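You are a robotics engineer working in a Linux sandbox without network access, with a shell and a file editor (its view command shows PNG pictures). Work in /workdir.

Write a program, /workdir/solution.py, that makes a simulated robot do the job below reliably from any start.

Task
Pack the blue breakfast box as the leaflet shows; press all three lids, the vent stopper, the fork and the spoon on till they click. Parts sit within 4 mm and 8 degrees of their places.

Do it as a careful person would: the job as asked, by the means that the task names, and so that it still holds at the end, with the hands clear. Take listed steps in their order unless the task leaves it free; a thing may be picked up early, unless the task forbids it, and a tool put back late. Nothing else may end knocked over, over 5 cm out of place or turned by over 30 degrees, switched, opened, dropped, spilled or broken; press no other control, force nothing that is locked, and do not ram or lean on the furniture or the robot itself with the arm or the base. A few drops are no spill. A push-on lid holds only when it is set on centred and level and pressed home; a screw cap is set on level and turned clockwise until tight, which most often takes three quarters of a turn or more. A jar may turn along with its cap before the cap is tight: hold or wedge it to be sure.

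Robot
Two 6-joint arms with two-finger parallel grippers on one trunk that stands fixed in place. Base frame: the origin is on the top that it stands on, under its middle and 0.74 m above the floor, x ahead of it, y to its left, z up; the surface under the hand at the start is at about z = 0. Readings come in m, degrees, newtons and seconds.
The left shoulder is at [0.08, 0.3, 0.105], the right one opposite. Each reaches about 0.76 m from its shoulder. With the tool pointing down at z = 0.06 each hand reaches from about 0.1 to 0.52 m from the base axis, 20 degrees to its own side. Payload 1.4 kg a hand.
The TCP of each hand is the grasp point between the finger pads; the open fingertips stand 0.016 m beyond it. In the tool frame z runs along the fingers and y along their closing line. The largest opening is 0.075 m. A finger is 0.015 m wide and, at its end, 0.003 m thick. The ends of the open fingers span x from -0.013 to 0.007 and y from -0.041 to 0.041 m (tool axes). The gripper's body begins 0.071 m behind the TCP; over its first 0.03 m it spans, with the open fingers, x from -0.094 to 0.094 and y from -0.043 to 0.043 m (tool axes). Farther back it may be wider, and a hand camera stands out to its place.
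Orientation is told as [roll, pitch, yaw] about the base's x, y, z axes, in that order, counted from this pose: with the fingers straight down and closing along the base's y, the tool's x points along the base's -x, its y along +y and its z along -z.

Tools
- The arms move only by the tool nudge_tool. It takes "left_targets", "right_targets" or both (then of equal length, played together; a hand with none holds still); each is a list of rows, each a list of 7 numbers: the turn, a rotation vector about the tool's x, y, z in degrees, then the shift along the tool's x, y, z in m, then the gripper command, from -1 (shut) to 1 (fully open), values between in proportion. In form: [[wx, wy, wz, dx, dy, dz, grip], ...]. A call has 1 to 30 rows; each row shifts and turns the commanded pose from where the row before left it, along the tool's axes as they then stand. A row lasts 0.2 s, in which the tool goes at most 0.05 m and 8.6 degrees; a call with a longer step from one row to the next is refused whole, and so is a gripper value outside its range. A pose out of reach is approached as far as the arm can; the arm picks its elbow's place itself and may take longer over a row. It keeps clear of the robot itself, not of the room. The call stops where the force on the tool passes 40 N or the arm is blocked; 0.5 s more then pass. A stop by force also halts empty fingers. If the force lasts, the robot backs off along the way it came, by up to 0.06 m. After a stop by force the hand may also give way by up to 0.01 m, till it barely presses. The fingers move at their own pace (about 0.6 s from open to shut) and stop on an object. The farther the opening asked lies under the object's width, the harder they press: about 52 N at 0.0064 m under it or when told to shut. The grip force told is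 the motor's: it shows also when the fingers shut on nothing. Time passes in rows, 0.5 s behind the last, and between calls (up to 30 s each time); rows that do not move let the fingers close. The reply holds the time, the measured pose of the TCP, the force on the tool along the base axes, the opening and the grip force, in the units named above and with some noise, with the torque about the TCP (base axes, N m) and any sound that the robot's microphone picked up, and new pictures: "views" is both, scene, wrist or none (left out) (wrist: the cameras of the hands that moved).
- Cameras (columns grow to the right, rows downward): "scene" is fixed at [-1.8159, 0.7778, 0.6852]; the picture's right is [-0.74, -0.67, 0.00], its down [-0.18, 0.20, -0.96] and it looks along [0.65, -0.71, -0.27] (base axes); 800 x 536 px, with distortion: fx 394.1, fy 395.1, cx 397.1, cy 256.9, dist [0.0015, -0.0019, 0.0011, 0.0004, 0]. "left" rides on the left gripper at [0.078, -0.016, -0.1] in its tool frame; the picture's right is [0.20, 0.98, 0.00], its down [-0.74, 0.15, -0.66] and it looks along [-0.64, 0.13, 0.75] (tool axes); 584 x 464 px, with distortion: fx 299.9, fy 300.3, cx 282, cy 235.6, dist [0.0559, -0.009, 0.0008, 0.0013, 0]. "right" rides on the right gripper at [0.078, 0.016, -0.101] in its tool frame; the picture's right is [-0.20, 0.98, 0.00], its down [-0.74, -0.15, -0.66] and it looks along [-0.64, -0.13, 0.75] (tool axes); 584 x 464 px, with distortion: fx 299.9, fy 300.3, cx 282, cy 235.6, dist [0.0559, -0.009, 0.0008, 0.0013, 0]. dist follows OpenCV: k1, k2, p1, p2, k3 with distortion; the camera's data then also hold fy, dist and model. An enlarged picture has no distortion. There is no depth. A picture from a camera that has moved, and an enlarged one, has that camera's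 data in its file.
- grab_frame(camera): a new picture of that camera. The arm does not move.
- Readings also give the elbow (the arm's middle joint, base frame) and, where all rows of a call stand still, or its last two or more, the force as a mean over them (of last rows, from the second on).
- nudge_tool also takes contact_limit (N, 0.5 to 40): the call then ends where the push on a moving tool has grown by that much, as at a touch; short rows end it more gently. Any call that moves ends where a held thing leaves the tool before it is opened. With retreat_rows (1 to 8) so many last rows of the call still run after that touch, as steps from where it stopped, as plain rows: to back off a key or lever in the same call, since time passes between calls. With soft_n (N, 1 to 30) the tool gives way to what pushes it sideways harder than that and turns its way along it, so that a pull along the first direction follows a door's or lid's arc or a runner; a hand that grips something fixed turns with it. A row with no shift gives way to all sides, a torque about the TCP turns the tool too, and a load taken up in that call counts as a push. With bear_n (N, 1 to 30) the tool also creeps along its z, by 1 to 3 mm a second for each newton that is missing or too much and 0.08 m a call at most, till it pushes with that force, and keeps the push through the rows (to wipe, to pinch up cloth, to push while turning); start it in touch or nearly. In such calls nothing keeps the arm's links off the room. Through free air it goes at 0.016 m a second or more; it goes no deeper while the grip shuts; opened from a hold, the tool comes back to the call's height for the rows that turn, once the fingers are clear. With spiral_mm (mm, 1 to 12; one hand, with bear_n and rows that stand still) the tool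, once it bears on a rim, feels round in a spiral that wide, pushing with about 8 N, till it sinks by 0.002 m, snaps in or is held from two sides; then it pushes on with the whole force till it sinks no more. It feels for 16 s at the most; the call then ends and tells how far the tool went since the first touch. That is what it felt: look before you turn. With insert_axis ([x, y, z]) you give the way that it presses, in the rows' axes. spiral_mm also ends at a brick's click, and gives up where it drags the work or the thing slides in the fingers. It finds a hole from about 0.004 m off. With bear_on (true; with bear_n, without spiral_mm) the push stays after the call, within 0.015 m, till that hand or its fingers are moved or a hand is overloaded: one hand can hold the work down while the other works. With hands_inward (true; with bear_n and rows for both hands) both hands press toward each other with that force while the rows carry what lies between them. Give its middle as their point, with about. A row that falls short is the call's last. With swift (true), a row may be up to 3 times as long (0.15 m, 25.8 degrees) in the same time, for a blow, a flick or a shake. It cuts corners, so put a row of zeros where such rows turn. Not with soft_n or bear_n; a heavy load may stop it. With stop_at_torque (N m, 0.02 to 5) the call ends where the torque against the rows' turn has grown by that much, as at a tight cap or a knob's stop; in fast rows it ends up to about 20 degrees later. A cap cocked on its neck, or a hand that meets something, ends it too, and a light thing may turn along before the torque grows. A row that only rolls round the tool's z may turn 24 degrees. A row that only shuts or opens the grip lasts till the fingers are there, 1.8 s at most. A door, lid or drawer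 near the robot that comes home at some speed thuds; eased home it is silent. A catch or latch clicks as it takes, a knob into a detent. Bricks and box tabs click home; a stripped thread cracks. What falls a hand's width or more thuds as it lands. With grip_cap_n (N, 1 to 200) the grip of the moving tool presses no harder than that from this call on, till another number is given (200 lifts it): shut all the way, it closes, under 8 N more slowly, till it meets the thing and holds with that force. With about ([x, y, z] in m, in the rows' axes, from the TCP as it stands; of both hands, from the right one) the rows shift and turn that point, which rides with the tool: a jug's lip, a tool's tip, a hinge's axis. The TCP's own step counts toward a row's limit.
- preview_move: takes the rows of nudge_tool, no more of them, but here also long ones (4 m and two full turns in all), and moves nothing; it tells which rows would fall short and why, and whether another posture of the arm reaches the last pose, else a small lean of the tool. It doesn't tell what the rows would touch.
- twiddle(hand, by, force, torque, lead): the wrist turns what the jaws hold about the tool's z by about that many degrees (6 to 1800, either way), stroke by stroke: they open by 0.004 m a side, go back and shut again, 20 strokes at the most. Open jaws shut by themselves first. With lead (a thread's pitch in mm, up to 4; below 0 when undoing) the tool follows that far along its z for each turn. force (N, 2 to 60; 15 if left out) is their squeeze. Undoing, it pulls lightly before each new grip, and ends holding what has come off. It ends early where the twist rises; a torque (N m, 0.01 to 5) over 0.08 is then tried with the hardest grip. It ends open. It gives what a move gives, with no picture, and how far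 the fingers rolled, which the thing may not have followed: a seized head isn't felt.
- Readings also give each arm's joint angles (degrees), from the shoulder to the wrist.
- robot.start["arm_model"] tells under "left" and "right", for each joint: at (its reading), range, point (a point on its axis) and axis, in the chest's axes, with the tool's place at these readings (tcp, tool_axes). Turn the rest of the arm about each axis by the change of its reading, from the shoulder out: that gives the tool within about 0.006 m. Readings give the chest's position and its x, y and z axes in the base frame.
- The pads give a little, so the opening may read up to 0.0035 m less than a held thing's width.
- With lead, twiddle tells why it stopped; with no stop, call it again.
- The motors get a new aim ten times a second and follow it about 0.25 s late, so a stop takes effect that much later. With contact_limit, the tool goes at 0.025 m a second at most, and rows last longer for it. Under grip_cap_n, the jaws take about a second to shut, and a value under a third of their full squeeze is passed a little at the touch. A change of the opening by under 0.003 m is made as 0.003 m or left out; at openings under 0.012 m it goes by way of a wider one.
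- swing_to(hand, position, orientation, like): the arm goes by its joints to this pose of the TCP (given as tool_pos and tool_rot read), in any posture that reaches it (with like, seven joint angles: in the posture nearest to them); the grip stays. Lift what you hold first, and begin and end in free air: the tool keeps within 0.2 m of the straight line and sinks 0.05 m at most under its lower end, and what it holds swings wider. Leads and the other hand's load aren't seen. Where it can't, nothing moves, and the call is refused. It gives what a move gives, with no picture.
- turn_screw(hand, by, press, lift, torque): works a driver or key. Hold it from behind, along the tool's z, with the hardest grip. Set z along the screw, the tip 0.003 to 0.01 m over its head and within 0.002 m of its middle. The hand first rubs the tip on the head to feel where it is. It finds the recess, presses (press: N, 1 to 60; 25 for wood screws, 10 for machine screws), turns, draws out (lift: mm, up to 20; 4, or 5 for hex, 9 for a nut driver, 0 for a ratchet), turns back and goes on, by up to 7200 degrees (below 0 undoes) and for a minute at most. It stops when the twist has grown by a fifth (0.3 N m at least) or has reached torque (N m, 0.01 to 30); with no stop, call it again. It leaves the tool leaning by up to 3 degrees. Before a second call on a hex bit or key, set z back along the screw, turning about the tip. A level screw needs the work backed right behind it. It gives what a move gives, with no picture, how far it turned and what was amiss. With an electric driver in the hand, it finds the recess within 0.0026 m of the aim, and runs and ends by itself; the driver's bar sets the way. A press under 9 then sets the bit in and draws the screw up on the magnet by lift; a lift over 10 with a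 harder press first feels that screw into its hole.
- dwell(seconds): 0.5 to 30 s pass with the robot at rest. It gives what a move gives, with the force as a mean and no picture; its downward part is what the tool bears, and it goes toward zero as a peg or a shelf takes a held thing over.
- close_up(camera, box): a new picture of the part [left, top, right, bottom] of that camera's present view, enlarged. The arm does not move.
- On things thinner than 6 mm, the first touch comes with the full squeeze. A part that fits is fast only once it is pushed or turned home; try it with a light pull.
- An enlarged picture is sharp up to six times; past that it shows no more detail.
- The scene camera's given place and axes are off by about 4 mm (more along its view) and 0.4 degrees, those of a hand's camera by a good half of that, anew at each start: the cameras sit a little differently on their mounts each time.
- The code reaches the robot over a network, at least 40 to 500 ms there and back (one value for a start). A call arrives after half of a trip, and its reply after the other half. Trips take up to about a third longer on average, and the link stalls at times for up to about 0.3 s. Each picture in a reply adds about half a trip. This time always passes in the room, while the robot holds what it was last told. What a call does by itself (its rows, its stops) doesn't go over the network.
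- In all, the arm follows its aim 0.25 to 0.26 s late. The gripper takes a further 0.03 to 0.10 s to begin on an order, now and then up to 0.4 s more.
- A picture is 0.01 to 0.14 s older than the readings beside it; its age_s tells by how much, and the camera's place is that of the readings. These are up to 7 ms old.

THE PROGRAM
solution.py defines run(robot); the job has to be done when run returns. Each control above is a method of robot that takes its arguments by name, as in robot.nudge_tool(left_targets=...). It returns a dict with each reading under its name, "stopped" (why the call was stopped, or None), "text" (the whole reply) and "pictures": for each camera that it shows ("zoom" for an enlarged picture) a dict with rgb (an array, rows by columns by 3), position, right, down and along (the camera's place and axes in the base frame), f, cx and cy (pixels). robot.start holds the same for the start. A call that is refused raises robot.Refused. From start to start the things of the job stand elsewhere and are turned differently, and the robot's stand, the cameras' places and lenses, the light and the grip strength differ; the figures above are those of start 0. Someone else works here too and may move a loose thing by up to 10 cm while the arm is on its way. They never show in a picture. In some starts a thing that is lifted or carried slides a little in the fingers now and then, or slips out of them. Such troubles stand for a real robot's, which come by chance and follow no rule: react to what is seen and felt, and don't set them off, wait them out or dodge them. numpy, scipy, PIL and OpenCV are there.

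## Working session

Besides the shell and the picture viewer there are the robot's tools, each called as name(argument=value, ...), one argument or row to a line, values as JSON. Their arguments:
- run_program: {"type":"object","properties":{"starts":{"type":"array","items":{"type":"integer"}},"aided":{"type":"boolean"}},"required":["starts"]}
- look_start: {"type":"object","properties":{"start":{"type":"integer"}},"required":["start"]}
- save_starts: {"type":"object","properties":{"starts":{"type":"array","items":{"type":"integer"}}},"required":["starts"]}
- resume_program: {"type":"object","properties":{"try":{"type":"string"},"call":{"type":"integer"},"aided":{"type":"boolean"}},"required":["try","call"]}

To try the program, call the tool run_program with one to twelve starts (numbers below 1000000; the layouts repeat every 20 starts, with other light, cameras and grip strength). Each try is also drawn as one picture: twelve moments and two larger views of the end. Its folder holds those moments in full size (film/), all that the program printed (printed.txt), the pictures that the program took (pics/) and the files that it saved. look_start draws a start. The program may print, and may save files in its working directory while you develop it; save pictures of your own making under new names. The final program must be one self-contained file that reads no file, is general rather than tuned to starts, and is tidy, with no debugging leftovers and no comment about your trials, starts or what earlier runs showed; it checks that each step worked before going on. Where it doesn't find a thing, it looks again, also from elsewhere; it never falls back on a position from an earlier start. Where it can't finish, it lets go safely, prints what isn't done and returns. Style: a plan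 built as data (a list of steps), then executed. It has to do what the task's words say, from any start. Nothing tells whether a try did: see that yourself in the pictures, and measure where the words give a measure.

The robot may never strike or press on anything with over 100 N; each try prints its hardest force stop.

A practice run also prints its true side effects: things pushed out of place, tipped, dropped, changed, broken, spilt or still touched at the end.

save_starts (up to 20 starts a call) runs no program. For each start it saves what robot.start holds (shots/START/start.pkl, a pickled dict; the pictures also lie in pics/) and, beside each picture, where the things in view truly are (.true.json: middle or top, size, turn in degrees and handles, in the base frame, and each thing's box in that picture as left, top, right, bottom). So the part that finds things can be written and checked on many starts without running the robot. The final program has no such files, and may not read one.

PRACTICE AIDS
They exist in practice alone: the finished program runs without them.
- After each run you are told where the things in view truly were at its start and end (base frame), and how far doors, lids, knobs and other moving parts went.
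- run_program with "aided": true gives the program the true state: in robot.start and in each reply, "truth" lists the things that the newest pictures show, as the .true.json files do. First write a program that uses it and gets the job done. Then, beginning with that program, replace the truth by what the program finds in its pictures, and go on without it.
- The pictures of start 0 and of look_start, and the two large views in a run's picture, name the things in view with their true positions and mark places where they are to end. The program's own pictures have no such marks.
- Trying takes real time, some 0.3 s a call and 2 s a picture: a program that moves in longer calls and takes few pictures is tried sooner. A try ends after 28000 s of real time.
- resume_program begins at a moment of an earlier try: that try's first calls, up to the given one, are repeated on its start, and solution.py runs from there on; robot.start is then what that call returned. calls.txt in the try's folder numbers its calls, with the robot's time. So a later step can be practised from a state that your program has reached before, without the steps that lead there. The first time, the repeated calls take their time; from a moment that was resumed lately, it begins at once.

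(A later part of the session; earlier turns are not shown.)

run_program(
  starts=[135,202,206,210,211,212,213,214,215,216,217,218],
)

```text
start 135: the program ran to its end; ended at 1137 s after 570 calls; force stops 0; side effects: none; picture: runs/079_start135/film.png
truly, at the start (base frame, m): blue breakfast box middle [0.327, 0.06, 0.028], turned -98.0 degrees; long divider middle [0.404, 0.228, 0.033], turned -90.0 degrees; green dip pot middle [0.453, 0.504, 0.023], turned 83.0 degrees; red dip pot middle [0.234, 0.395, 0.028], turned -90.0 degrees; toasted sandwich middle [0.474, 0.351, 0.026], turned -153.0 degrees; toasted sandwich middle [0.166, 0.138, 0.016], turned -100.0 degrees; green pot lid middle [0.314, 0.31, 0.015], turned -90.0 degrees; red pot lid middle [0.191, 0.28, 0.014], turned 141.0 degrees; box lid middle [0.404, -0.225, 0.026], turned -90.0 degrees; orange fork middle [0.234, -0.209, 0.023], turned -90.0 degrees; orange spoon middle [0.294, -0.208, 0.023], turned -90.0 degrees; grey packing board middle [0.344, 0.335, 0.013], turned -90.0 degrees; black packing board middle [0.344, -0.255, 0.009], turned -90.0 degrees; napkin middle [0.326, -0.52, 0.024], its own corners [[0.333, -0.535, 0.001], [0.389, -0.601, 0.005], [0.402, -0.529, 0.031], [0.207, -0.433, 0.003]], 23% lying open; leaflet middle [0.609, 0.019, 0.133], turned -91.0 degrees
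truly, at the end (base frame, m): blue breakfast box middle [0.327, 0.06, 0.028], turned -99.0 degrees; long divider middle [0.323, 0.038, 0.027], turned -99.0 degrees; green dip pot middle [0.348, -0.003, 0.022], turned -8.0 degrees; toasted sandwich middle [0.305, 0.099, 0.02], turned 81.0 degrees; green pot lid middle [0.348, -0.003, 0.037], turned -23.0 degrees; box lid middle [0.327, 0.06, 0.064], turned -99.0 degrees; orange vent stopper middle [0.316, -0.013, 0.063], turned -118.0 degrees; orange fork middle [0.285, 0.067, 0.068], turned -99.0 degrees; orange spoon middle [0.37, 0.054, 0.068], turned -99.0 degrees; napkin middle [0.326, -0.52, 0.024], its own corners [[0.333, -0.535, 0.001], [0.389, -0.601, 0.005], [0.402, -0.529, 0.031], [0.207, -0.433, 0.003]], 23% lying open; grey packing board middle [0.344, 0.335, 0.013], turned -90.0 degrees; black packing board middle [0.344, -0.255, 0.009], turned -90.0 degrees

start 202: the program ran to its end; ended at 883 s after 521 calls; force stops 0; side effects: none; picture: runs/079_start202/film.png
truly, at the start (base frame, m): blue breakfast box middle [0.327, -0.044, 0.028], turned -98.0 degrees; long divider middle [0.404, 0.128, 0.033], turned -90.0 degrees; short divider middle [0.259, 0.13, 0.033], turned 0.0 degrees; green dip pot middle [0.151, 0.164, 0.018], turned 115.0 degrees; red dip pot middle [0.234, 0.295, 0.028], turned -90.0 degrees; toasted sandwich middle [0.34, 0.293, 0.026], turned 19.0 degrees; toasted sandwich middle [0.181, 0.005, 0.016], turned -160.0 degrees; green pot lid middle [0.314, 0.21, 0.015], turned -90.0 degrees; red pot lid middle [0.332, 0.384, 0.015], turned -77.0 degrees; box lid middle [0.381, -0.314, 0.026], turned -94.0 degrees; orange fork middle [0.212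, -0.285, 0.023], turned -94.0 degrees; orange spoon middle [0.272, -0.289, 0.023], turned -94.0 degrees; grey packing board middle [0.344, 0.235, 0.013], turned -90.0 degrees; black packing board middle [0.319, -0.339, 0.009], turned -94.0 degrees; leaflet middle [0.6, -0.051, 0.133], turned -90.0 degrees; napkin middle [0.326, -0.62, 0.024], its own corners [[0.333, -0.635, 0.001], [0.389, -0.701, 0.005], [0.402, -0.629, 0.031], [0.207, -0.533, 0.003]], 23% lying open
truly, at the end (base frame, m): blue breakfast box middle [0.325, -0.047, 0.028], turned -98.0 degrees; long divider middle [0.322, -0.069, 0.027], turned -98.0 degrees; toasted sandwich middle [0.303, -0.007, 0.02], turned -97.0 degrees; red pot lid middle [0.286, -0.102, 0.037], turned -41.0 degrees; box lid middle [0.325, -0.047, 0.064], turned -98.0 degrees; orange vent stopper middle [0.315, -0.121, 0.063], turned -135.0 degrees; orange fork middle [0.282, -0.041, 0.068], turned -98.0 degrees; orange spoon middle [0.367, -0.053, 0.068], turned -98.0 degrees; napkin middle [0.326, -0.62, 0.024], its own corners [[0.333, -0.635, 0.001], [0.389, -0.701, 0.005], [0.402, -0.629, 0.031], [0.207, -0.533, 0.003]], 23% lying open; black packing board middle [0.319, -0.339, 0.009], turned -94.0 degrees; grey packing board middle [0.344, 0.235, 0.013], turned -90.0 degrees

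start 206: the program ran to its end; ended at 1251 s after 638 calls; force stops 2, the hardest at 41 N; side effects: none; picture: runs/079_start206/film.png
truly, at the start (base frame, m): blue breakfast box middle [0.286, 0.203, 0.028], turned -90.0 degrees; long divider middle [0.354, 0.378, 0.033], turned -90.0 degrees; short divider middle [0.209, 0.38, 0.033], turned 0.0 degrees; green dip pot middle [0.101, 0.532, 0.018], turned 6.0 degrees; red dip pot middle [0.184, 0.545, 0.028], turned -90.0 degrees; toasted sandwich middle [0.461, 0.559, 0.023], turned 127.0 degrees; toasted sandwich middle [0.358, 0.567, 0.026], turned -105.0 degrees; green pot lid middle [0.264, 0.46, 0.015], turned -90.0 degrees; red pot lid middle [0.397, 0.431, 0.015], turned -2.0 degrees; box lid middle [0.391, -0.117, 0.026], turned 167.0 degrees; orange fork middle [0.172, -0.039, 0.023], turned -93.0 degrees; orange spoon middle [0.231, -0.042, 0.023], turned -93.0 degrees; napkin middle [0.276, -0.37, 0.024], its own corners [[0.283, -0.385, 0.001], [0.339, -0.451, 0.005], [0.352, -0.379, 0.031], [0.157, -0.283, 0.003]], 23% lying open; grey packing board middle [0.294, 0.485, 0.013], turned -90.0 degrees; black packing board middle [0.279, -0.091, 0.009], turned -93.0 degrees; beech toast board middle [0.266, 0.47, -0.137], turned -90.0 degrees
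truly, at the end (base frame, m): blue breakfast box middle [0.281, 0.196, 0.028], turned -90.0 degrees; long divider middle [0.281, 0.175, 0.027], turned -91.0 degrees; short divider middle [0.28, 0.14, 0.027], turned -90.0 degrees; green dip pot middle [0.311, 0.138, 0.022], turned 22.0 degrees; red dip pot middle [0.249, 0.14, 0.022], turned 117.0 degrees; toasted sandwich middle [0.309, 0.233, 0.02], turned 90.0 degrees; toasted sandwich middle [0.254, 0.235, 0.02], turned 89.0 degrees; green pot lid middle [0.311, 0.138, 0.037], turned -32.0 degrees; box lid middle [0.281, 0.196, 0.064], turned -90.0 degrees; orange fork middle [0.168, -0.036, 0.023], turned -92.0 degrees; orange spoon middle [0.228, -0.038, 0.023], turned -92.0 degrees; grey packing board middle [0.294, 0.485, 0.013], turned -90.0 degrees; napkin middle [0.276, -0.37, 0.024], its own corners [[0.283, -0.385, 0.001], [0.339, -0.451, 0.005], [0.352, -0.379, 0.031], [0.157, -0.283, 0.003]], 23% lying open; beech toast board middle [0.266, 0.47, -0.137], turned -90.0 degrees
Stopped, as no hand can take the stopper to its place. Not done: stopper, fork, spoon

start 210: the program ran to its end; ended at 973 s after 524 calls; force stops 0; side effects: none; picture: runs/079_start210/film.png
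truly, at the start (base frame, m): blue breakfast box middle [0.333, -0.009, 0.028], turned -91.0 degrees; long divider middle [0.404, 0.178, 0.033], turned -90.0 degrees; short divider middle [0.259, 0.18, 0.033], turned 0.0 degrees; green dip pot middle [0.175, 0.222, 0.023], turned -60.0 degrees; red dip pot middle [0.234, 0.345, 0.028], turned -90.0 degrees; toasted sandwich middle [0.48, 0.363, 0.026], turned -103.0 degrees; toasted sandwich middle [0.34, 0.355, 0.026], turned -24.0 degrees; green pot lid middle [0.314, 0.26, 0.015], turned -90.0 degrees; red pot lid middle [0.196, 0.132, 0.011], turned 121.0 degrees; box lid middle [0.392, -0.255, 0.026], turned -94.0 degrees; orange vent stopper middle [0.145, -0.188, 0.009], turned 178.0 degrees; orange fork middle [0.224, -0.228, 0.023], turned -94.0 degrees; orange spoon middle [0.284, -0.232, 0.023], turned -94.0 degrees; grey packing board middle [0.344, 0.285, 0.013], turned -90.0 degrees; black packing board middle [0.331, -0.281, 0.009], turned -94.0 degrees; napkin middle [0.326, -0.57, 0.024], its own corners [[0.333, -0.585, 0.001], [0.389, -0.651, 0.005], [0.402, -0.579, 0.031], [0.207, -0.483, 0.003]], 23% lying open
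truly, at the end (base frame, m): blue breakfast box middle [0.332, -0.01, 0.028], turned -92.0 degrees; long divider middle [0.332, -0.031, 0.027], turned -91.0 degrees; toasted sandwich middle [0.36, 0.029, 0.02], turned 88.0 degrees; toasted sandwich middle [0.306, 0.029, 0.02], turned -91.0 degrees; box lid middle [0.332, -0.01, 0.064], turned -92.0 degrees; orange vent stopper middle [0.33, -0.084, 0.063], turned 54.0 degrees; orange fork middle [0.289, -0.008, 0.068], turned -92.0 degrees; orange spoon middle [0.375, -0.01, 0.068], turned -91.0 degrees; napkin middle [0.326, -0.57, 0.024], its own corners [[0.333, -0.585, 0.001], [0.389, -0.651, 0.005], [0.402, -0.579, 0.031], [0.207, -0.483, 0.003]], 23% lying open; black packing board middle [0.331, -0.281, 0.009], turned -94.0 degrees; grey packing board middle [0.344, 0.285, 0.013], turned -90.0 degrees

start 211: the program ran to its end; ended at 961 s after 502 calls; force stops 0; side effects: none; picture: runs/079_start211/film.png
truly, at the start (base frame, m): blue breakfast box middle [0.343, -0.059, 0.028], turned -98.0 degrees; long divider middle [0.404, 0.128, 0.033], turned -90.0 degrees; short divider middle [0.259, 0.13, 0.033], turned 0.0 degrees; green dip pot middle [0.165, 0.127, 0.018], turned -106.0 degrees; red dip pot middle [0.234, 0.295, 0.028], turned -90.0 degrees; toasted sandwich middle [0.278, 0.374, 0.026], turned -165.0 degrees; toasted sandwich middle [0.475, 0.237, 0.026], turned -1.0 degrees; red pot lid middle [0.115, -0.054, 0.005], turned -138.0 degrees; box lid middle [0.394, -0.329, 0.026], turned -93.0 degrees; orange fork middle [0.225, -0.305, 0.023], turned -93.0 degrees; orange spoon middle [0.285, -0.307, 0.023], turned -93.0 degrees; grey packing board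 middle [0.344, 0.235, 0.013], turned -90.0 degrees; black packing board middle [0.332, -0.356, 0.009], turned -93.0 degrees; leaflet middle [0.609, -0.047, 0.133], turned -90.0 degrees; napkin middle [0.326, -0.62, 0.024], its own corners [[0.333, -0.635, 0.001], [0.389, -0.701, 0.005], [0.402, -0.629, 0.031], [0.207, -0.533, 0.003]], 23% lying open
truly, at the end (base frame, m): blue breakfast box middle [0.344, -0.06, 0.028], turned -98.0 degrees; long divider middle [0.34, -0.081, 0.027], turned -98.0 degrees; toasted sandwich middle [0.323, -0.019, 0.02], turned 83.0 degrees; toasted sandwich middle [0.375, -0.026, 0.02], turned -98.0 degrees; box lid middle [0.344, -0.06, 0.064], turned -98.0 degrees; orange vent stopper middle [0.334, -0.133, 0.063], turned 33.0 degrees; orange fork middle [0.302, -0.053, 0.068], turned -98.0 degrees; orange spoon middle [0.387, -0.065, 0.068], turned -98.0 degrees; napkin middle [0.326, -0.62, 0.024], its own corners [[0.333, -0.635, 0.001], [0.389, -0.701, 0.005], [0.402, -0.629, 0.031], [0.207, -0.533, 0.003]], 23% lying open; black packing board middle [0.332, -0.356, 0.009], turned -93.0 degrees; grey packing board middle [0.344, 0.235, 0.013], turned -90.0 degrees

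start 212: the program ran to its end; ended at 799 s after 515 calls; force stops 0; side effects: none; picture: runs/079_start212/film.png
truly, at the start (base frame, m): blue breakfast box middle [0.346, 0.05, 0.028], turned -88.0 degrees; long divider middle [0.404, 0.228, 0.033], turned -90.0 degrees; green dip pot middle [0.217, 0.309, 0.028], turned -3.0 degrees; red dip pot middle [0.234, 0.395, 0.028], turned -90.0 degrees; toasted sandwich middle [0.349, 0.49, 0.025], turned 141.0 degrees; toasted sandwich middle [0.483, 0.318, 0.026], turned 20.0 degrees; green pot lid middle [0.314, 0.31, 0.015], turned -90.0 degrees; red pot lid middle [0.015, 0.131, 0.005], turned 134.0 degrees; box lid middle [0.391, -0.204, 0.026], turned -90.0 degrees; orange vent stopper middle [0.331, -0.343, 0.019], turned -141.0 degrees; orange fork middle [0.22, -0.189, 0.023], turned -90.0 degrees; orange spoon middle [0.28, -0.188, 0.023], turned -90.0 degrees; grey packing board middle [0.344, 0.335, 0.013], turned -90.0 degrees; black packing board middle [0.331, -0.235, 0.009], turned -90.0 degrees; napkin middle [0.326, -0.52, 0.024], its own corners [[0.333, -0.535, 0.001], [0.389, -0.601, 0.005], [0.402, -0.529, 0.031], [0.207, -0.433, 0.003]], 23% lying open; leaflet middle [0.613, 0.026, 0.133], turned -92.0 degrees
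truly, at the end (base frame, m): blue breakfast box middle [0.346, 0.049, 0.028], turned -89.0 degrees; long divider middle [0.346, 0.026, 0.027], turned -89.0 degrees; toasted sandwich middle [0.318, 0.086, 0.02], turned -89.0 degrees; toasted sandwich middle [0.372, 0.087, 0.02], turned -89.0 degrees; green pot lid middle [0.376, -0.008, 0.037], turned -13.0 degrees; box lid middle [0.346, 0.049, 0.064], turned -89.0 degrees; orange vent stopper middle [0.347, -0.025, 0.063], turned -81.0 degrees; orange fork middle [0.303, 0.049, 0.068], turned -89.0 degrees; orange spoon middle [0.389, 0.05, 0.068], turned -89.0 degrees; napkin middle [0.326, -0.52, 0.024], its own corners [[0.333, -0.535, 0.001], [0.389, -0.601, 0.005], [0.402, -0.529, 0.031], [0.207, -0.433, 0.003]], 23% lying open; grey packing board middle [0.344, 0.335, 0.013], turned -90.0 degrees; black packing board middle [0.331, -0.235, 0.009], turned -90.0 degrees

start 213: the program ran to its end; ended at 1056 s after 494 calls; force stops 0; side effects: none; picture: runs/079_start213/film.png
truly, at the start (base frame, m): blue breakfast box middle [0.344, 0.14, 0.028], turned -90.0 degrees; long divider middle [0.404, 0.328, 0.033], turned -90.0 degrees; short divider middle [0.259, 0.33, 0.033], turned 0.0 degrees; green dip pot middle [0.452, 0.211, 0.018], turned -44.0 degrees; red dip pot middle [0.234, 0.495, 0.028], turned -90.0 degrees; toasted sandwich middle [0.456, 0.479, 0.026], turned 20.0 degrees; toasted sandwich middle [0.202, 0.235, 0.016], turned 86.0 degrees; green pot lid middle [0.314, 0.41, 0.015], turned -90.0 degrees; red pot lid middle [0.483, 0.4, 0.015], turned 87.0 degrees; box lid middle [0.439, -0.186, 0.026], turned -89.0 degrees; orange vent stopper middle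 [0.212, 0.031, 0.009], turned -47.0 degrees; orange fork middle [0.234, -0.109, 0.023], turned -90.0 degrees; orange spoon middle [0.294, -0.108, 0.023], turned -90.0 degrees; napkin middle [0.326, -0.42, 0.024], its own corners [[0.333, -0.435, 0.001], [0.389, -0.501, 0.005], [0.402, -0.429, 0.031], [0.207, -0.333, 0.003]], 23% lying open; grey packing board middle [0.344, 0.435, 0.013], turned -90.0 degrees; black packing board middle [0.344, -0.155, 0.009], turned -90.0 degrees
truly, at the end (base frame, m): blue breakfast box middle [0.341, 0.139, 0.028], turned -90.0 degrees; long divider middle [0.341, 0.118, 0.027], turned -90.0 degrees; green dip pot middle [0.369, 0.081, 0.022], turned 29.0 degrees; toasted sandwich middle [0.314, 0.175, 0.02], turned -90.0 degrees; green pot lid middle [0.369, 0.081, 0.037], turned 156.0 degrees; red pot lid middle [0.309, 0.081, 0.037], turned 1.0 degrees; box lid middle [0.341, 0.139, 0.064], turned -90.0 degrees; orange vent stopper middle [0.341, 0.065, 0.063], turned 137.0 degrees; orange fork middle [0.298, 0.14, 0.068], turned -91.0 degrees; orange spoon middle [0.384, 0.139, 0.068], turned -90.0 degrees; napkin middle [0.326, -0.42, 0.024], its own corners [[0.333, -0.435, 0.001], [0.389, -0.501, 0.005], [0.402, -0.429, 0.031], [0.207, -0.333, 0.003]], 23% lying open; grey packing board middle [0.344, 0.435, 0.013], turned -90.0 degrees

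start 214: the program ran to its end; ended at 1011 s after 639 calls; force stops 0; side effects: none; picture: runs/079_start214/film.png
truly, at the start (base frame, m): blue breakfast box middle [0.245, -0.002, 0.028], turned -102.0 degrees; long divider middle [0.354, 0.178, 0.033], turned -90.0 degrees; short divider middle [0.209, 0.18, 0.033], turned 0.0 degrees; green dip pot middle [0.16, 0.422, 0.028], turned 93.0 degrees; red dip pot middle [0.184, 0.345, 0.028], turned -90.0 degrees; toasted sandwich middle [0.45, 0.311, 0.024], turned 117.0 degrees; toasted sandwich middle [0.376, 0.444, 0.024], turned -37.0 degrees; green pot lid middle [0.264, 0.26, 0.015], turned -90.0 degrees; red pot lid middle [0.078, 0.155, 0.005], turned 89.0 degrees; box lid middle [0.403, -0.346, 0.026], turned 12.0 degrees; orange vent stopper middle [0.131, -0.173, 0.019], turned 64.0 degrees; orange fork middle [0.171, -0.258, 0.023], turned -88.0 degrees; orange spoon middle [0.231, -0.256, 0.023], turned -88.0 degrees; grey packing board middle [0.294, 0.285, 0.013], turned -90.0 degrees; black packing board middle [0.282, -0.301, 0.009], turned -88.0 degrees; napkin middle [0.276, -0.57, 0.024], its own corners [[0.283, -0.585, 0.001], [0.339, -0.651, 0.005], [0.352, -0.579, 0.031], [0.157, -0.483, 0.003]], 23% lying open
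truly, at the end (base frame, m): blue breakfast box middle [0.244, -0.002, 0.028], turned -103.0 degrees; long divider middle [0.239, -0.023, 0.027], turned -103.0 degrees; toasted sandwich middle [0.227, 0.041, 0.02], turned 77.0 degrees; toasted sandwich middle [0.281, 0.029, 0.02], turned -102.0 degrees; box lid middle [0.244, -0.002, 0.064], turned -103.0 degrees; orange vent stopper middle [0.228, -0.074, 0.063], turned 137.0 degrees; orange fork middle [0.203, 0.008, 0.068], turned -103.0 degrees; orange spoon middle [0.287, -0.011, 0.068], turned -103.0 degrees; napkin middle [0.276, -0.57, 0.024], its own corners [[0.283, -0.585, 0.001], [0.339, -0.651, 0.005], [0.352, -0.579, 0.031], [0.157, -0.483, 0.003]], 23% lying open; black packing board middle [0.282, -0.301, 0.009], turned -88.0 degrees; grey packing board middle [0.294, 0.285, 0.013], turned -90.0 degrees

start 215: the program ran to its end; ended at 1238 s after 573 calls; force stops 0; side effects: none; picture: runs/079_start215/film.png
truly, at the start (base frame, m): blue breakfast box middle [0.327, 0.06, 0.028], turned -98.0 degrees; long divider middle [0.404, 0.228, 0.033], turned -90.0 degrees; short divider middle [0.259, 0.23, 0.033], turned 0.0 degrees; green dip pot middle [0.453, 0.504, 0.023], turned 83.0 degrees; toasted sandwich middle [0.474, 0.351, 0.026], turned -153.0 degrees; toasted sandwich middle [0.166, 0.138, 0.016], turned -100.0 degrees; green pot lid middle [0.314, 0.31, 0.015], turned -90.0 degrees; red pot lid middle [0.191, 0.28, 0.014], turned 141.0 degrees; box lid middle [0.404, -0.225, 0.026], turned -90.0 degrees; orange vent stopper middle [0.259, -0.086, 0.009], turned 168.0 degrees; orange fork middle [0.234, -0.209, 0.023], turned -90.0 degrees; orange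 spoon middle [0.294, -0.208, 0.023], turned -90.0 degrees; grey packing board middle [0.344, 0.335, 0.013], turned -90.0 degrees; black packing board middle [0.344, -0.255, 0.009], turned -90.0 degrees; napkin middle [0.326, -0.52, 0.024], its own corners [[0.333, -0.535, 0.001], [0.389, -0.601, 0.005], [0.402, -0.529, 0.031], [0.207, -0.433, 0.003]], 23% lying open; leaflet middle [0.609, 0.019, 0.133], turned -91.0 degrees
truly, at the end (base frame, m): blue breakfast box middle [0.326, 0.061, 0.028], turned -98.0 degrees; long divider middle [0.322, 0.039, 0.027], turned -98.0 degrees; green dip pot middle [0.347, 0.0, 0.022], turned -4.0 degrees; toasted sandwich middle [0.304, 0.101, 0.02], turned 82.0 degrees; green pot lid middle [0.347, 0.0, 0.037], turned -114.0 degrees; box lid middle [0.326, 0.061, 0.064], turned -98.0 degrees; orange vent stopper middle [0.315, -0.012, 0.063], turned 43.0 degrees; orange fork middle [0.283, 0.067, 0.068], turned -98.0 degrees; orange spoon middle [0.368, 0.055, 0.068], turned -98.0 degrees; napkin middle [0.326, -0.52, 0.024], its own corners [[0.333, -0.535, 0.001], [0.389, -0.601, 0.005], [0.402, -0.529, 0.031], [0.207, -0.433, 0.003]], 23% lying open; grey packing board middle [0.344, 0.335, 0.013], turned -90.0 degrees; black packing board middle [0.344, -0.255, 0.009], turned -90.0 degrees

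start 216: the program ran to its end; ended at 943 s after 518 calls; force stops 0; side effects: none; picture: runs/079_start216/film.png
truly, at the start (base frame, m): blue breakfast box middle [0.317, -0.078, 0.028], turned -104.0 degrees; long divider middle [0.404, 0.128, 0.033], turned -90.0 degrees; short divider middle [0.259, 0.13, 0.033], turned 0.0 degrees; green dip pot middle [0.175, 0.103, 0.023], turned -60.0 degrees; red dip pot middle [0.234, 0.295, 0.028], turned -90.0 degrees; toasted sandwich middle [0.394, 0.323, 0.026], turned 179.0 degrees; toasted sandwich middle [0.419, 0.218, 0.026], turned 0.0 degrees; red pot lid middle [0.285, 0.391, 0.013], turned 1.0 degrees; box lid middle [0.404, -0.325, 0.026], turned -90.0 degrees; orange fork middle [0.234, -0.309, 0.023], turned -90.0 degrees; orange spoon middle [0.294, -0.308, 0.023], turned -90.0 degrees; black packing board middle [0.344, -0.355, 0.009], turned -90.0 degrees; grey packing board middle [0.344, 0.235, 0.013], turned -90.0 degrees; leaflet middle [0.608, -0.072, 0.133], turned -87.0 degrees; napkin middle [0.326, -0.62, 0.024], its own corners [[0.333, -0.635, 0.001], [0.389, -0.701, 0.005], [0.402, -0.629, 0.031], [0.207, -0.533, 0.003]], 23% lying open
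truly, at the end (base frame, m): blue breakfast box middle [0.316, -0.077, 0.028], turned -104.0 degrees; long divider middle [0.311, -0.098, 0.027], turned -104.0 degrees; toasted sandwich middle [0.3, -0.035, 0.02], turned 77.0 degrees; toasted sandwich middle [0.352, -0.047, 0.02], turned -104.0 degrees; box lid middle [0.316, -0.077, 0.064], turned -104.0 degrees; orange vent stopper middle [0.299, -0.149, 0.063], turned 3.0 degrees; orange fork middle [0.275, -0.066, 0.068], turned -104.0 degrees; orange spoon middle [0.358, -0.087, 0.068], turned -104.0 degrees; napkin middle [0.326, -0.62, 0.024], its own corners [[0.333, -0.635, 0.001], [0.389, -0.701, 0.005], [0.402, -0.629, 0.031], [0.207, -0.533, 0.003]], 23% lying open; black packing board middle [0.344, -0.355, 0.009], turned -90.0 degrees; grey packing board middle [0.344, 0.235, 0.013], turned -90.0 degrees

start 217: the program ran to its end; ended at 1039 s after 576 calls; force stops 0; side effects: none; picture: runs/079_start217/film.png
truly, at the start (base frame, m): blue breakfast box middle [0.295, -0.049, 0.028], turned -93.0 degrees; long divider middle [0.354, 0.128, 0.033], turned -90.0 degrees; short divider middle [0.209, 0.13, 0.033], turned 0.0 degrees; green dip pot middle [0.125, 0.207, 0.023], turned -12.0 degrees; red dip pot middle [0.184, 0.295, 0.028], turned -90.0 degrees; toasted sandwich middle [0.297, 0.404, 0.023], turned 118.0 degrees; toasted sandwich middle [0.09, 0.127, 0.016], turned -3.0 degrees; red pot lid middle [0.186, 0.369, 0.015], turned 75.0 degrees; box lid middle [0.343, -0.299, 0.026], turned -92.0 degrees; orange fork middle [0.173, -0.277, 0.023], turned -92.0 degrees; orange spoon middle [0.233, -0.279, 0.023], turned -92.0 degrees; black packing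 board middle [0.282, -0.327, 0.009], turned -92.0 degrees; grey packing board middle [0.294, 0.235, 0.013], turned -90.0 degrees; leaflet middle [0.551, -0.073, 0.133], turned -89.0 degrees; napkin middle [0.276, -0.62, 0.024], its own corners [[0.283, -0.635, 0.001], [0.339, -0.701, 0.005], [0.352, -0.629, 0.031], [0.157, -0.533, 0.003]], 23% lying open; black parts board middle [0.334, 0.25, -0.271], turned -90.0 degrees
truly, at the end (base frame, m): blue breakfast box middle [0.296, -0.051, 0.028], turned -92.0 degrees; long divider middle [0.295, -0.073, 0.027], turned -92.0 degrees; toasted sandwich middle [0.271, -0.014, 0.02], turned -92.0 degrees; box lid middle [0.296, -0.051, 0.064], turned -92.0 degrees; orange vent stopper middle [0.293, -0.125, 0.063], turned 172.0 degrees; orange fork middle [0.253, -0.049, 0.068], turned -93.0 degrees; orange spoon middle [0.339, -0.052, 0.068], turned -92.0 degrees; napkin middle [0.276, -0.62, 0.024], its own corners [[0.283, -0.635, 0.001], [0.339, -0.701, 0.005], [0.352, -0.629, 0.031], [0.157, -0.533, 0.003]], 23% lying open; black packing board middle [0.282, -0.327, 0.009], turned -92.0 degrees; grey packing board middle [0.294, 0.235, 0.013], turned -90.0 degrees

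start 218: the program ran to its end; ended at 1120 s after 553 calls; force stops 0; side effects: none; picture: runs/079_start218/film.png
truly, at the start (base frame, m): blue breakfast box middle [0.337, -0.066, 0.028], turned -114.0 degrees; long divider middle [0.404, 0.128, 0.033], turned -90.0 degrees; short divider middle [0.259, 0.13, 0.033], turned 0.0 degrees; green dip pot middle [0.136, 0.159, 0.018], turned 177.0 degrees; red dip pot middle [0.234, 0.295, 0.028], turned -90.0 degrees; toasted sandwich middle [0.468, 0.38, 0.026], turned 16.0 degrees; toasted sandwich middle [0.419, 0.218, 0.026], turned 0.0 degrees; red pot lid middle [0.255, 0.363, 0.015], turned -40.0 degrees; box lid middle [0.404, -0.325, 0.026], turned -90.0 degrees; orange fork middle [0.234, -0.309, 0.023], turned -90.0 degrees; orange spoon middle [0.294, -0.308, 0.023], turned -90.0 degrees; black packing board middle [0.344, -0.355, 0.009], turned -90.0 degrees; grey packing board middle [0.344, 0.235, 0.013], turned -90.0 degrees; leaflet middle [0.603, -0.075, 0.133], turned -92.0 degrees; white salad board middle [0.316, -0.36, -0.158], turned -90.0 degrees; beech toast board middle [0.316, 0.22, -0.137], turned -90.0 degrees
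truly, at the end (base frame, m): blue breakfast box middle [0.337, -0.066, 0.028], turned -114.0 degrees; long divider middle [0.327, -0.085, 0.027], turned -114.0 degrees; toasted sandwich middle [0.327, -0.022, 0.02], turned -114.0 degrees; toasted sandwich middle [0.376, -0.043, 0.02], turned -114.0 degrees; box lid middle [0.337, -0.066, 0.064], turned -114.0 degrees; orange vent stopper middle [0.306, -0.133, 0.063], turned -9.0 degrees; orange fork middle [0.297, -0.048, 0.068], turned -114.0 degrees; orange spoon middle [0.376, -0.083, 0.068], turned -114.0 degrees; napkin middle [0.326, -0.62, 0.024], its own corners [[0.333, -0.635, 0.001], [0.389, -0.701, 0.005], [0.402, -0.629, 0.031], [0.207, -0.533, 0.003]], 23% lying open; black packing board middle [0.344, -0.355, 0.009], turned -90.0 degrees; grey packing board middle [0.344, 0.235, 0.013], turned -90.0 degrees; white salad board middle [0.316, -0.36, -0.158], turned -90.0 degrees
```

```bash
cd /workdir; ./sm runs/079_*; ./nl 079_start206 | tail -60
```

```text
== 079_start135 
#108 the red pot is not where it was;#112 found [246.1 320.3 10 ] 0.00145;#184 red pot lid (left, 8.6, relay, 23, 40);#393 stopper (left, 16.7, relay, 10, 10);#414 stopper (left, 11.1, relay, 40, 50);
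   
== 079_start202 
#117 the red pot is not where it was;#121 found [234.2 218.6 10 ] 0.00107;
   
== 079_start206 Stopped, as no hand can take the stopper to its place. Not done: stopper, fork, spoon
#296 second sandwich (left, 11.7, relay, 8, 19);#347 box lid (left, 8.5, relay, 30, 30);#429 the stopper is not where it was;#434 found [130.4 94 5.2] 11.1;#448 stopper (left, 14, relay, 0, 0);#512 pressed False [-0.5 3.6 0 9.7 0 0.3];#539 pressed False [-0.1 3.7 0.4 7 0.8 -1.5];#566 pressed False [-0.3 1.5 0.3 4.5 1.9 -4.7];#567 stopper (left, 3.1, relay, 10, 10);#582 stopper (right, 11.3, relay, 40, 50);#594 the stopper is not in the hand;#599 found [182.7 21 10 ] 0.00016;#610 found [292.3 91.3 -0 ] 15.8;#620 found [230.8 -97.1 -0 ] 0.000217;#630 found [291.5 90.4 1.9] 14;
   
== 079_start210 
#140 green pot (left, 4.5, relay, 5, 20);#144 the green pot is not where it was;#149 found [110.9 152.3 0 ] 0;
   
== 079_start211 
#220 green pot lid (left, 3.7, relay, 0, 0);
   
== 079_start212 

   
== 079_start213 
#219 the green pot lid is not where it was;#223 found [254.2 386.1 10 ] 0.00107;
   
== 079_start214 
#199 red pot lid (left, 5.2, relay, 10, 10);#335 first sandwich (left, 5.6, relay, 27, 30);#428 box lid (right, 6.4, relay, 10, 10);
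   
== 079_start215 
#171 red pot lid (left, 6.4, relay, 10, 30);#384 stopper (left, 14.4, relay, 0, 0);#406 stopper (left, 11.2, relay, 40, 50);
   
== 079_start216 
#219 green pot lid (left, 3.8, relay, 0, 0);
   
== 079_start217 
#124 the red pot is not where it was;#130 found [225.6 305.4 10 ] 0.00145;#183 green pot (left, 7, relay, 13, 10);#192 the fingers did not get round the green pot;#196 green pot (right, 7.6, relay, 10, 30);
   
== 079_start218 
#216 green pot lid (left, 3.8, relay, 0, 0);#399 stopper (right, 12.4, relay, 0, 0);#421 stopper (right, 10.3, relay, 40, 50);
   
#413/117 allows left [82.6 111.5 107.1] None
#414/117 allows left [82.6 111.5 107.1] None
#415/117 allows left [82.6 111.5 107.1] None
#418/118 orient stopper 0.00245 m0.97 s280 98.1 m0.54 s298 180 m0.70 s370
#419/118 allows left [112.5 34.4 30.5] None
#419/118 carry stopper ('left', 4.4, '', 10, 10)
#420/118 allows left [113 39.4 90.4] None
#421/118 allows left [113 39.4 90.4] None
#422/118 allows left [113 39.4 90.4] None
#423/118 allows left [113 39.4 90.4] None
#424/118 allows left [113 39.4 90.4] None
#425/118 allows left [113 39.4 90.4] None
#426/118 allows left [113 39.4 90.4] None
#429/119 setback the stopper is not where it was
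#429/119 find stopper
#430/119 allows left [127.3 112.7 220.3] None
#434/121 found [130.4 94 5.2] 11.1
#435/121 allows left [127.2 164.7 142.4] None
#439/122 allows left [96 154.5 95.4] None
#440/122 allows left [96 154.5 95.4] None
#443/123 allows left [135.3 129.4 121.8] None
#444/123 allows left [135.3 129.4 121.8] None
#447/124 orient stopper 24 m0.39 s282 90 m0.41 s281 168 m0.26 s349
#448/124 allows left [122.6 97.7 24.2] None
#448/124 carry stopper ('left', 14, 'relay', 0, 0)
#449/124 allows left [123.1 102.7 84.1] None
#459/126 allows left [275.3 353 77.3] None
#460/126 allows left [275.3 353 77.3] None
#461/126 allows left [275.3 353 77.3] None
#462/126 allows left [275.3 353 77.3] None
#473/128 allows left [198.7 288.3 139 ] None
#475/129 orient stopper 20.6 m0.47 s297 90 m0.41 s280 180 m0.28 s375
#475/129 carry stopper ('left', 2.2, '', 11, 10)
#489/133 slid? [0 0 0 -0.5 0 -0.3] m0.45 s95
#493/135 slid? [0 0 0 0.3 0 -0.1] m0.57 s94
#512/137 pressed False [-0.5 3.6 0 9.7 0 0.3]
#515/139 slid? [0 0 0 0.7 -0.1 -0.5] m0.45 s94
#519/141 slid? [0 0 0 0.8 0 -0.3] m0.49 s93
#539/143 pressed False [-0.1 3.7 0.4 7 0.8 -1.5]
#542/145 slid? [0 0 0 1.2 0.1 -0.9] m0.33 s92
#546/147 slid? [0 0 0 1.5 -0.1 -1.4] m0.44 s94
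#566/149 pressed False [-0.3 1.5 0.3 4.5 1.9 -4.7]
#567/149 carry stopper ('left', 3.1, 'relay', 10, 10)
#582/152 orient stopper 0.000393 m0.39 s283 90 m0.46 s358 180 m0.29 s365
#582/152 carry stopper ('right', 11.3, 'relay', 40, 50)
#594/154 setback the stopper is not in the hand
#594/154 find stopper
#599/156 found [182.7 21 10 ] 0.00016
#600/156 allows left [143.7 91.3 136 ] None
#603/157 allows left [197.2 77.7 132.1] None
#607/159 orient stopper 0.000217 m0.21 s101 90 m0.35 s117 168 m0.22 s151
#610/160 found [292.3 91.3 -0 ] 15.8
#616/163 orient stopper 19.4 m0.50 s173 113 m0.94 s181 180 m0.37 s212
#616/163 carry stopper None
#616/163 find stopper
#620/165 found [230.8 -97.1 -0 ] 0.000217
#627/168 orient stopper 2.29e-05 m0.00 s209 90 m0.00 s198 180 m0.00 s331
#630/169 found [291.5 90.4 1.9] 14
#636/172 orient stopper 22.1 m0.51 s189 114 m0.89 s192 180 m0.39 s218
#636/172 carry stopper None
```

```bash
cd /workdir; cat src/i_holds.py src/k_plan.py
```

```text
# ---------------------------------------------------------- choosing a hold

PITCHES = np.radians([0, -10, 10, -20, 20, -30, 30, -40, 40, -45, 45, -50, 50])
ROUND = np.arange(24) * 15 * DEG
HOVER, PLAY, ASIDE = 60 * MM, 3 * MM, 10 * MM
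RELAY, STEEP = 1.5, 0.57
OUTLINE = np.vstack([PALM.skin(40 * MM), BRACKET.corners[:8]])
PROFILE = np.vstack([OUTLINE, np.unique(FINGERS[0].corners * [1, 0, 1], axis=0)])


@dataclass
class Carry:
    """How an arm takes a part somewhere: the part's pose when gripped, the tool's pose on it, and its pose after.

    Close to the robot, the shutting fingers may first draw the part aside to where it is gripped.
    """
    cost: float
    arm: Arm
    start: np.ndarray
    hold: np.ndarray
    width: float
    seat: np.ndarray
    relay: bool


@cache
def holds(kind, tipped):
    """The poses of the tool on a part, with the width and the cost of each."""
    found = []
    for rest, grips in list(zip(kind.rests, kind.grips.values()))[:None if tipped else 1]:
        for (rank, (tip, line, width)), flip, pitch, roll in product(enumerate(grips), (0, HALF), PITCHES, np.radians(kind.rolls)):
            low_corner = shift(np.clip(pitch / (20 * DEG), -1, 1) * 4 * MM, 0, -16 * MM)
            tips = shift(*np.array(tip) * MM) @ shift(z=-abs(np.sin(roll)) * width * MM / 2) @ spin(2, line * DEG + flip)
            found.append((inverse(rest) @ tips @ DOWN @ spin(0, roll) @ spin(1, pitch) @ low_corner,
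                          (width + 25 * abs(roll)) * MM, 0.1 * (rank > 0) + abs(roll) / (4 * DEG)))
    return [np.array(column) for column in zip(*found)]


def alike(kind, T):
    """The poses that are as good as T."""
    return T @ spin(2, np.arange(0, WHOLE - 0.01, kind.period) if kind.period else ROUND)


def reach_cost(arm, tools, rise):
    """The cost of coming down on each tool pose from rise above; inf where the joints can't."""
    cost = np.full(tools.shape[:-2], np.inf)
    steep = (tools[..., 2, 2] < -STEEP) & (np.abs(tools[..., 2, 1]) < 0.45)
    tools = tools[steep]
    low, high, hover = (arm.margin(arm.model.joints(shift(z=z) @ tools)) for z in (0, rise, HOVER))
    margin, (shoulder, pole) = np.minimum(low, high), arm.berth(tools)
    awkward = ((np.arccos(np.clip(-tools[:, 2, 2], -1, 1)) / (25 * DEG)) ** 2 + 0.6 * ramp(tools[:, 2, 0], 0, -0.5)
               + 2 * ramp(margin, 12 * DEG, 0) ** 2 + (hover < 3 * DEG)
               + 3 * ramp(shoulder, 0.18, 0.135) ** 2 + 2 * ramp(pole, 0.16, 0.13))
    cost[steep] = np.where((margin > 3 * DEG) & (shoulder > 0.12), awkward, np.inf)
    return cost


def strain(arm, tools, openings, rise, shapes):
    """The cost of reaching each tool pose, and of the little room that the hand has there."""
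    flat, openings = tools.reshape(-1, 4, 4), np.broadcast_to(openings, tools.shape[:-2]).ravel()
    _, first, back = np.unique(flat.reshape(-1, 16).round(4) + 0.0, axis=0, return_index=True, return_inverse=True)
    cost = reach_cost(arm, flat[first], rise)
    able = np.flatnonzero(np.isfinite(cost))
    for some in np.array_split(able, len(able) // 40 + 1) if len(able) else ():
        skin = arm.skin(arm.model.joints(flat[first[some]]), openings[first[some]])
        on_the_way = np.hstack([skin[:, 2 * len(FINGER_SKIN):] + z * MM * UP for z in (6, 13, 22, 35)])
        room = np.minimum(gaps(skin, shapes, 8 * MM), gaps(on_the_way, shapes, 12 * MM) - 4 * MM)
        cost[some] += np.where(room > 0, 3 * ramp(room, 4 * MM, 0) ** 2 + 0.4 * ramp(room, 8 * MM, 4 * MM), np.inf)
    return cost[back].reshape(tools.shape[:-2])


@dataclass
class Site:
    """A place of a part, given by its alike poses, and the cost of each hold there: by arm, pose and hold."""
    ways: np.ndarray
    costs: np.ndarray

    @cached_property
    def asked(self):
        """The holds about which the robot has been asked."""
        return np.zeros(self.costs.shape, bool)

    @property
    def least(self):
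        return self.costs.min(1)


class Planner:
    """Finds the best next carry of a part: to one of its goals, or else to a spot on the way there.

    A spot serves to change the arm or the hold, or to stand up a part that lies on its side.
    """

    def __init__(self, world, arms, thing, goals, rise):
        self.world, self.arms, self.thing = world, arms, thing
        self.tipped = thing.kind.rest_of(thing.pose) > 0
        self.holds, self.widths, self.ranks = holds(thing.kind, self.tipped)
        self.holder = next((arm for arm in arms if arm.held), None)
        if self.holder:
            self.holds = np.vstack([self.holds, [inverse(self.holder.in_hand)]])
            self.widths, self.ranks = np.r_[self.widths, self.holder.gripped], np.r_[self.ranks, 0]
        self.start = self.in_hand() if self.holder else self.at_rest()
        self.goal = self.site(goals, (-0.75 if thing.kind.shut else 0.5) * MM, rise, world.shapes(thing))
        upward = (goals[:, None] @ self.holds)[..., 2, :3]
        self.goal.costs += np.where(upward[..., 0] < -0.55, np.inf, 6 * ramp(upward[..., 2], -0.82, -0.7))

    def site(self, ways, play, rise, shapes, extra=0.0):
        tools = ways[:, None] @ self.holds
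        extra = extra + self.ranks + 4 * (headroom(self.world.clutter * CLUTTER, apply(tools, OUTLINE)) < 0)
        return Site(ways, np.array([strain(arm, tools, self.widths + 2 * play, rise, shapes) + extra for arm in self.arms]))

    def in_hand(self):
        costs = np.full((len(self.arms), 1, len(self.holds)), np.inf)
        costs[self.arms.index(self.holder), 0, -1] = 0
        return Site(self.thing.pose[None], costs)

    def at_rest(self):
        thing, world = self.thing, self.world
        ways, boxed = alike(thing.kind, thing.pose), world.over_box(thing.middle, 0)
        cramped = not boxed and self.arms[0].cramped(shift(*thing.middle) @ DOWN)
        asides = np.repeat([0, ASIDE, -ASIDE] if cramped and thing.kind.stable else [0], len(ways))
        ways = np.resize(ways, (len(asides), 4, 4)) @ np.array([shift(y=aside) for aside in asides])
        asides = np.abs(asides[:, None])
        site = self.site(ways, asides + (MM if boxed else PLAY), HOVER if boxed else HOVER / 2, world.shapes(), asides / ASIDE)
        jaws = np.array([(x, y, z) for x in (-5 * MM, 5 * MM) for y in np.linspace(-0.5, 0.5, 25) for z in (0, 15 * MM)])
        jaws = apply(site.ways[:, None] @ self.holds, jaws * np.array([(1, width, 1) for width in self.widths])[:, None])
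        caught = gaps(np.concatenate(jaws), world.screens(thing, thing.parent), 1 * MM, table=False) < 0
        site.costs[:, caught.reshape(jaws.shape[:2])] = np.inf
        return site

    def avoid(self, carry):
        """Makes picks like that of a failed carry cost more."""
        apart = inverse(carry.start @ carry.hold) @ self.start.ways[:, None] @ self.holds
        angles = np.arccos(np.clip((np.trace(apart, axis1=2, axis2=3) - 2) / 2, -1, 1))
        self.start.costs[self.arms.index(carry.arm)] += 2.5 * ramp(angles, 90 * DEG, 0) * (norm(apart[..., :3, 3]) < 0.05)

    def spread(self, first, spots):
        """The cost of getting to each spot, by way of others, from a site; both are given by the costs of their holds."""
        held = first
        for _ in range(1 + 2 * self.tipped):
            there = (spots + held).min((1, 2)) + RELAY
            held = np.minimum(first, (spots + there[:, None, None]).min(0))
        return there

    def detour(self, T):
        """The cost of how far a spot lies out of the way."""
        start, goal, spot = self.thing.pose[:2, 3], self.goal.ways[0, :2, 3], T[..., :2, 3]
        return norm(spot - start) + norm(spot - goal) - norm(goal - start)

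    def spots(self):
        """The most promising sites for setting the part down."""
        thing, kind, relief = self.thing, self.thing.kind, self.world.relief(self.thing)
        poses, rough = [], []
        for rest in range(len(kind.rests) if self.tipped and not kind.period else 1):
            free = self.world.spots(thing, kind.rests[rest])
            free = free[np.argsort(norm(free[:, :2, 3] - self.goal.ways[0, :2, 3]))[:600 + 1200 * self.tipped]]
            poses.append(free[np.random.default_rng(0).permutation(len(free))[:150]])
            tools = np.array([alike(kind, T)[::1 if kind.period else 2] for T in poses[-1]])[:, :, None] @ self.holds
            down = tools[..., 2, 2] < -STEEP
            tools[down] *= (headroom(relief, apply(tools[down], PROFILE)) > 0.5 * MM)[:, None, None]
            extra = self.ranks + self.detour(poses[-1])[:, None]
            rough.append(np.stack([reach_cost(arm, tools, HOVER).min(1) + extra for arm in self.arms], axis=1))
        through = sum(self.spread(end.least, np.vstack(rough)) for end in (self.start, self.goal))
        chosen = [some[i] for some, costs in zip(poses, np.split(through, np.cumsum([len(p) for p in poses])))
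                  for i in np.argsort(costs)[:6] if np.isfinite(costs[i])]
        return [self.site(alike(kind, T), PLAY, HOVER, self.world.shapes(thing), self.detour(T)) for T in chosen]

    def choose(self, tightness, direct=True):
        """The best carry whose two ends the robot allows, if there is one."""
        ends, spots = [self.goal] * direct, None
        while True:
            handy = (self.start.least + self.goal.least).min() < self.start.least.min() + self.goal.least.min() + 2 * RELAY
            if spots is None and not (direct and handy) and not self.thing.parent and self.thing.kind.stable:
                spots = self.spots()
                ends += spots
            if not ends:
                return None
            onward = np.r_[[0] * direct, self.spread(self.goal.least, np.array([s.least for s in spots])) if spots else []]
            totals = np.array([self.start.least + end.least + cost for end, cost in zip(ends, onward)])
            if not np.isfinite(totals.min()):
                return None
            end, arm, hold = np.unravel_index(totals.argmin(), totals.shape)
            poses = []
            for site in (self.start, ends[end]):
                way = site.costs[arm, :, hold].argmin()
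                if not (site is self.start and self.holder or site.asked[arm, way, hold]):
                    tools = site.ways[:, None] @ self.holds
                    same = (np.abs(tools - tools[way, hold]) < [0.1, 0.1, 0.1, 6 * MM]).all((2, 3))
                    site.costs[arm][same & ~site.asked[arm]] += tightness(self.arms[arm], tools[way, hold])
                    site.asked[arm] |= same
                    break
                poses.append(site.ways[way])
            else:
                return Carry(totals.min(), self.arms[arm], poses[0], self.holds[hold], self.widths[hold], poses[1], ends[end] is not self.goal)


# ---------------------------------------------------------------------- plan

@dataclass
class Step:
    """Seats a part in another; the seat is x, y, z in mm and a turn in degrees.

    clear, meet: how far above its seat it is clear of everything, and first meets what takes it, in mm.
    play: how far aside it may be seen afterwards, in mm.
    loose: whether it can be shifted about afterwards.
    """
    part: str
    into: str
    seat: tuple
    clear: float
    meet: float
    play: float
    loose: bool = False
    clicks: bool = False

    @property
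    def pose(self):
        return shift(*np.array(self.seat[:3]) * MM) @ spin(2, self.seat[3] * DEG)


THINGS = [
    ('leaflet', 'leaflet', 'white'), ('one board', 'board', 'grey'), ('other board', 'board', 'grey'),
    ('box', 'box', 'blue'), ('box lid', 'box lid', 'pale'),
    ('long divider', 'long divider', 'pale'), ('short divider', 'short divider', 'pale'),
    ('first sandwich', 'sandwich', 'toast'), ('second sandwich', 'sandwich', 'toast'),
    ('red pot', 'pot', 'red'), ('red pot lid', 'pot lid', 'red'),
    ('green pot', 'pot', 'green'), ('green pot lid', 'pot lid', 'green'),
    ('stopper', 'stopper', 'orange'), ('fork', 'fork', 'orange'), ('spoon', 'spoon', 'orange'),
]

FILLING = [
    Step('long divider', 'box', (20.1, 0, 4, 0), 52, 50, 3.5),
    Step('short divider', 'box', (57.5, 0, 4, 90), 52, 50, 3.5),
    Step('red pot', 'box', (58, -30.5, 4, 0), 52, 0, 2.9, loose=True),
    Step('green pot', 'box', (58, 30.5, 4, 0), 52, 0, 2.9, loose=True),
    Step('red pot lid', 'red pot', (0, 0, 28, 0), 25, 8, 2.3, loose=True, clicks=True),
    Step('green pot lid', 'green pot', (0, 0, 28, 0), 25, 8, 2.3, loose=True, clicks=True),
    Step('first sandwich', 'box', (-37.5, -27, 5, 0), 51, 0, 2.5, loose=True),
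    Step('second sandwich', 'box', (-37.5, 27, 5, 0), 51, 0, 2.5, loose=True),
]
# A step whose part is already in only checks it, and shifts it back if need be.
LAST_LOOK = [replace(step, play=3) for step in FILLING[4:7]]
CLOSING = [
    Step('box lid', 'box', (0, 0, 48.3, 0), 15, 9, 5, clicks=True),
    Step('stopper', 'box lid', (74, 0, 6, 0), 25, 5, 5, clicks=True),
    Step('fork', 'box lid', (0, -43, 15, 0), 20, 7, 5, clicks=True),
    Step('spoon', 'box lid', (0, 43, 15, 0), 20, 7, 5, clicks=True),
]
PLAN = FILLING + LAST_LOOK + CLOSING


def run(robot):
    packer, left = Packer(robot), list(PLAN)
    try:
        packer.survey()
        while left:
            packer.do(left[0])
            left.pop(0)
    except DeadEnd as reason:
        parts = [step.part for step in left if step is left[0] or not packer.world[step.part].parent]
        print(f'Stopped, as {reason}. Not done:', ', '.join(dict.fromkeys(parts)))
    packer.finish()
```

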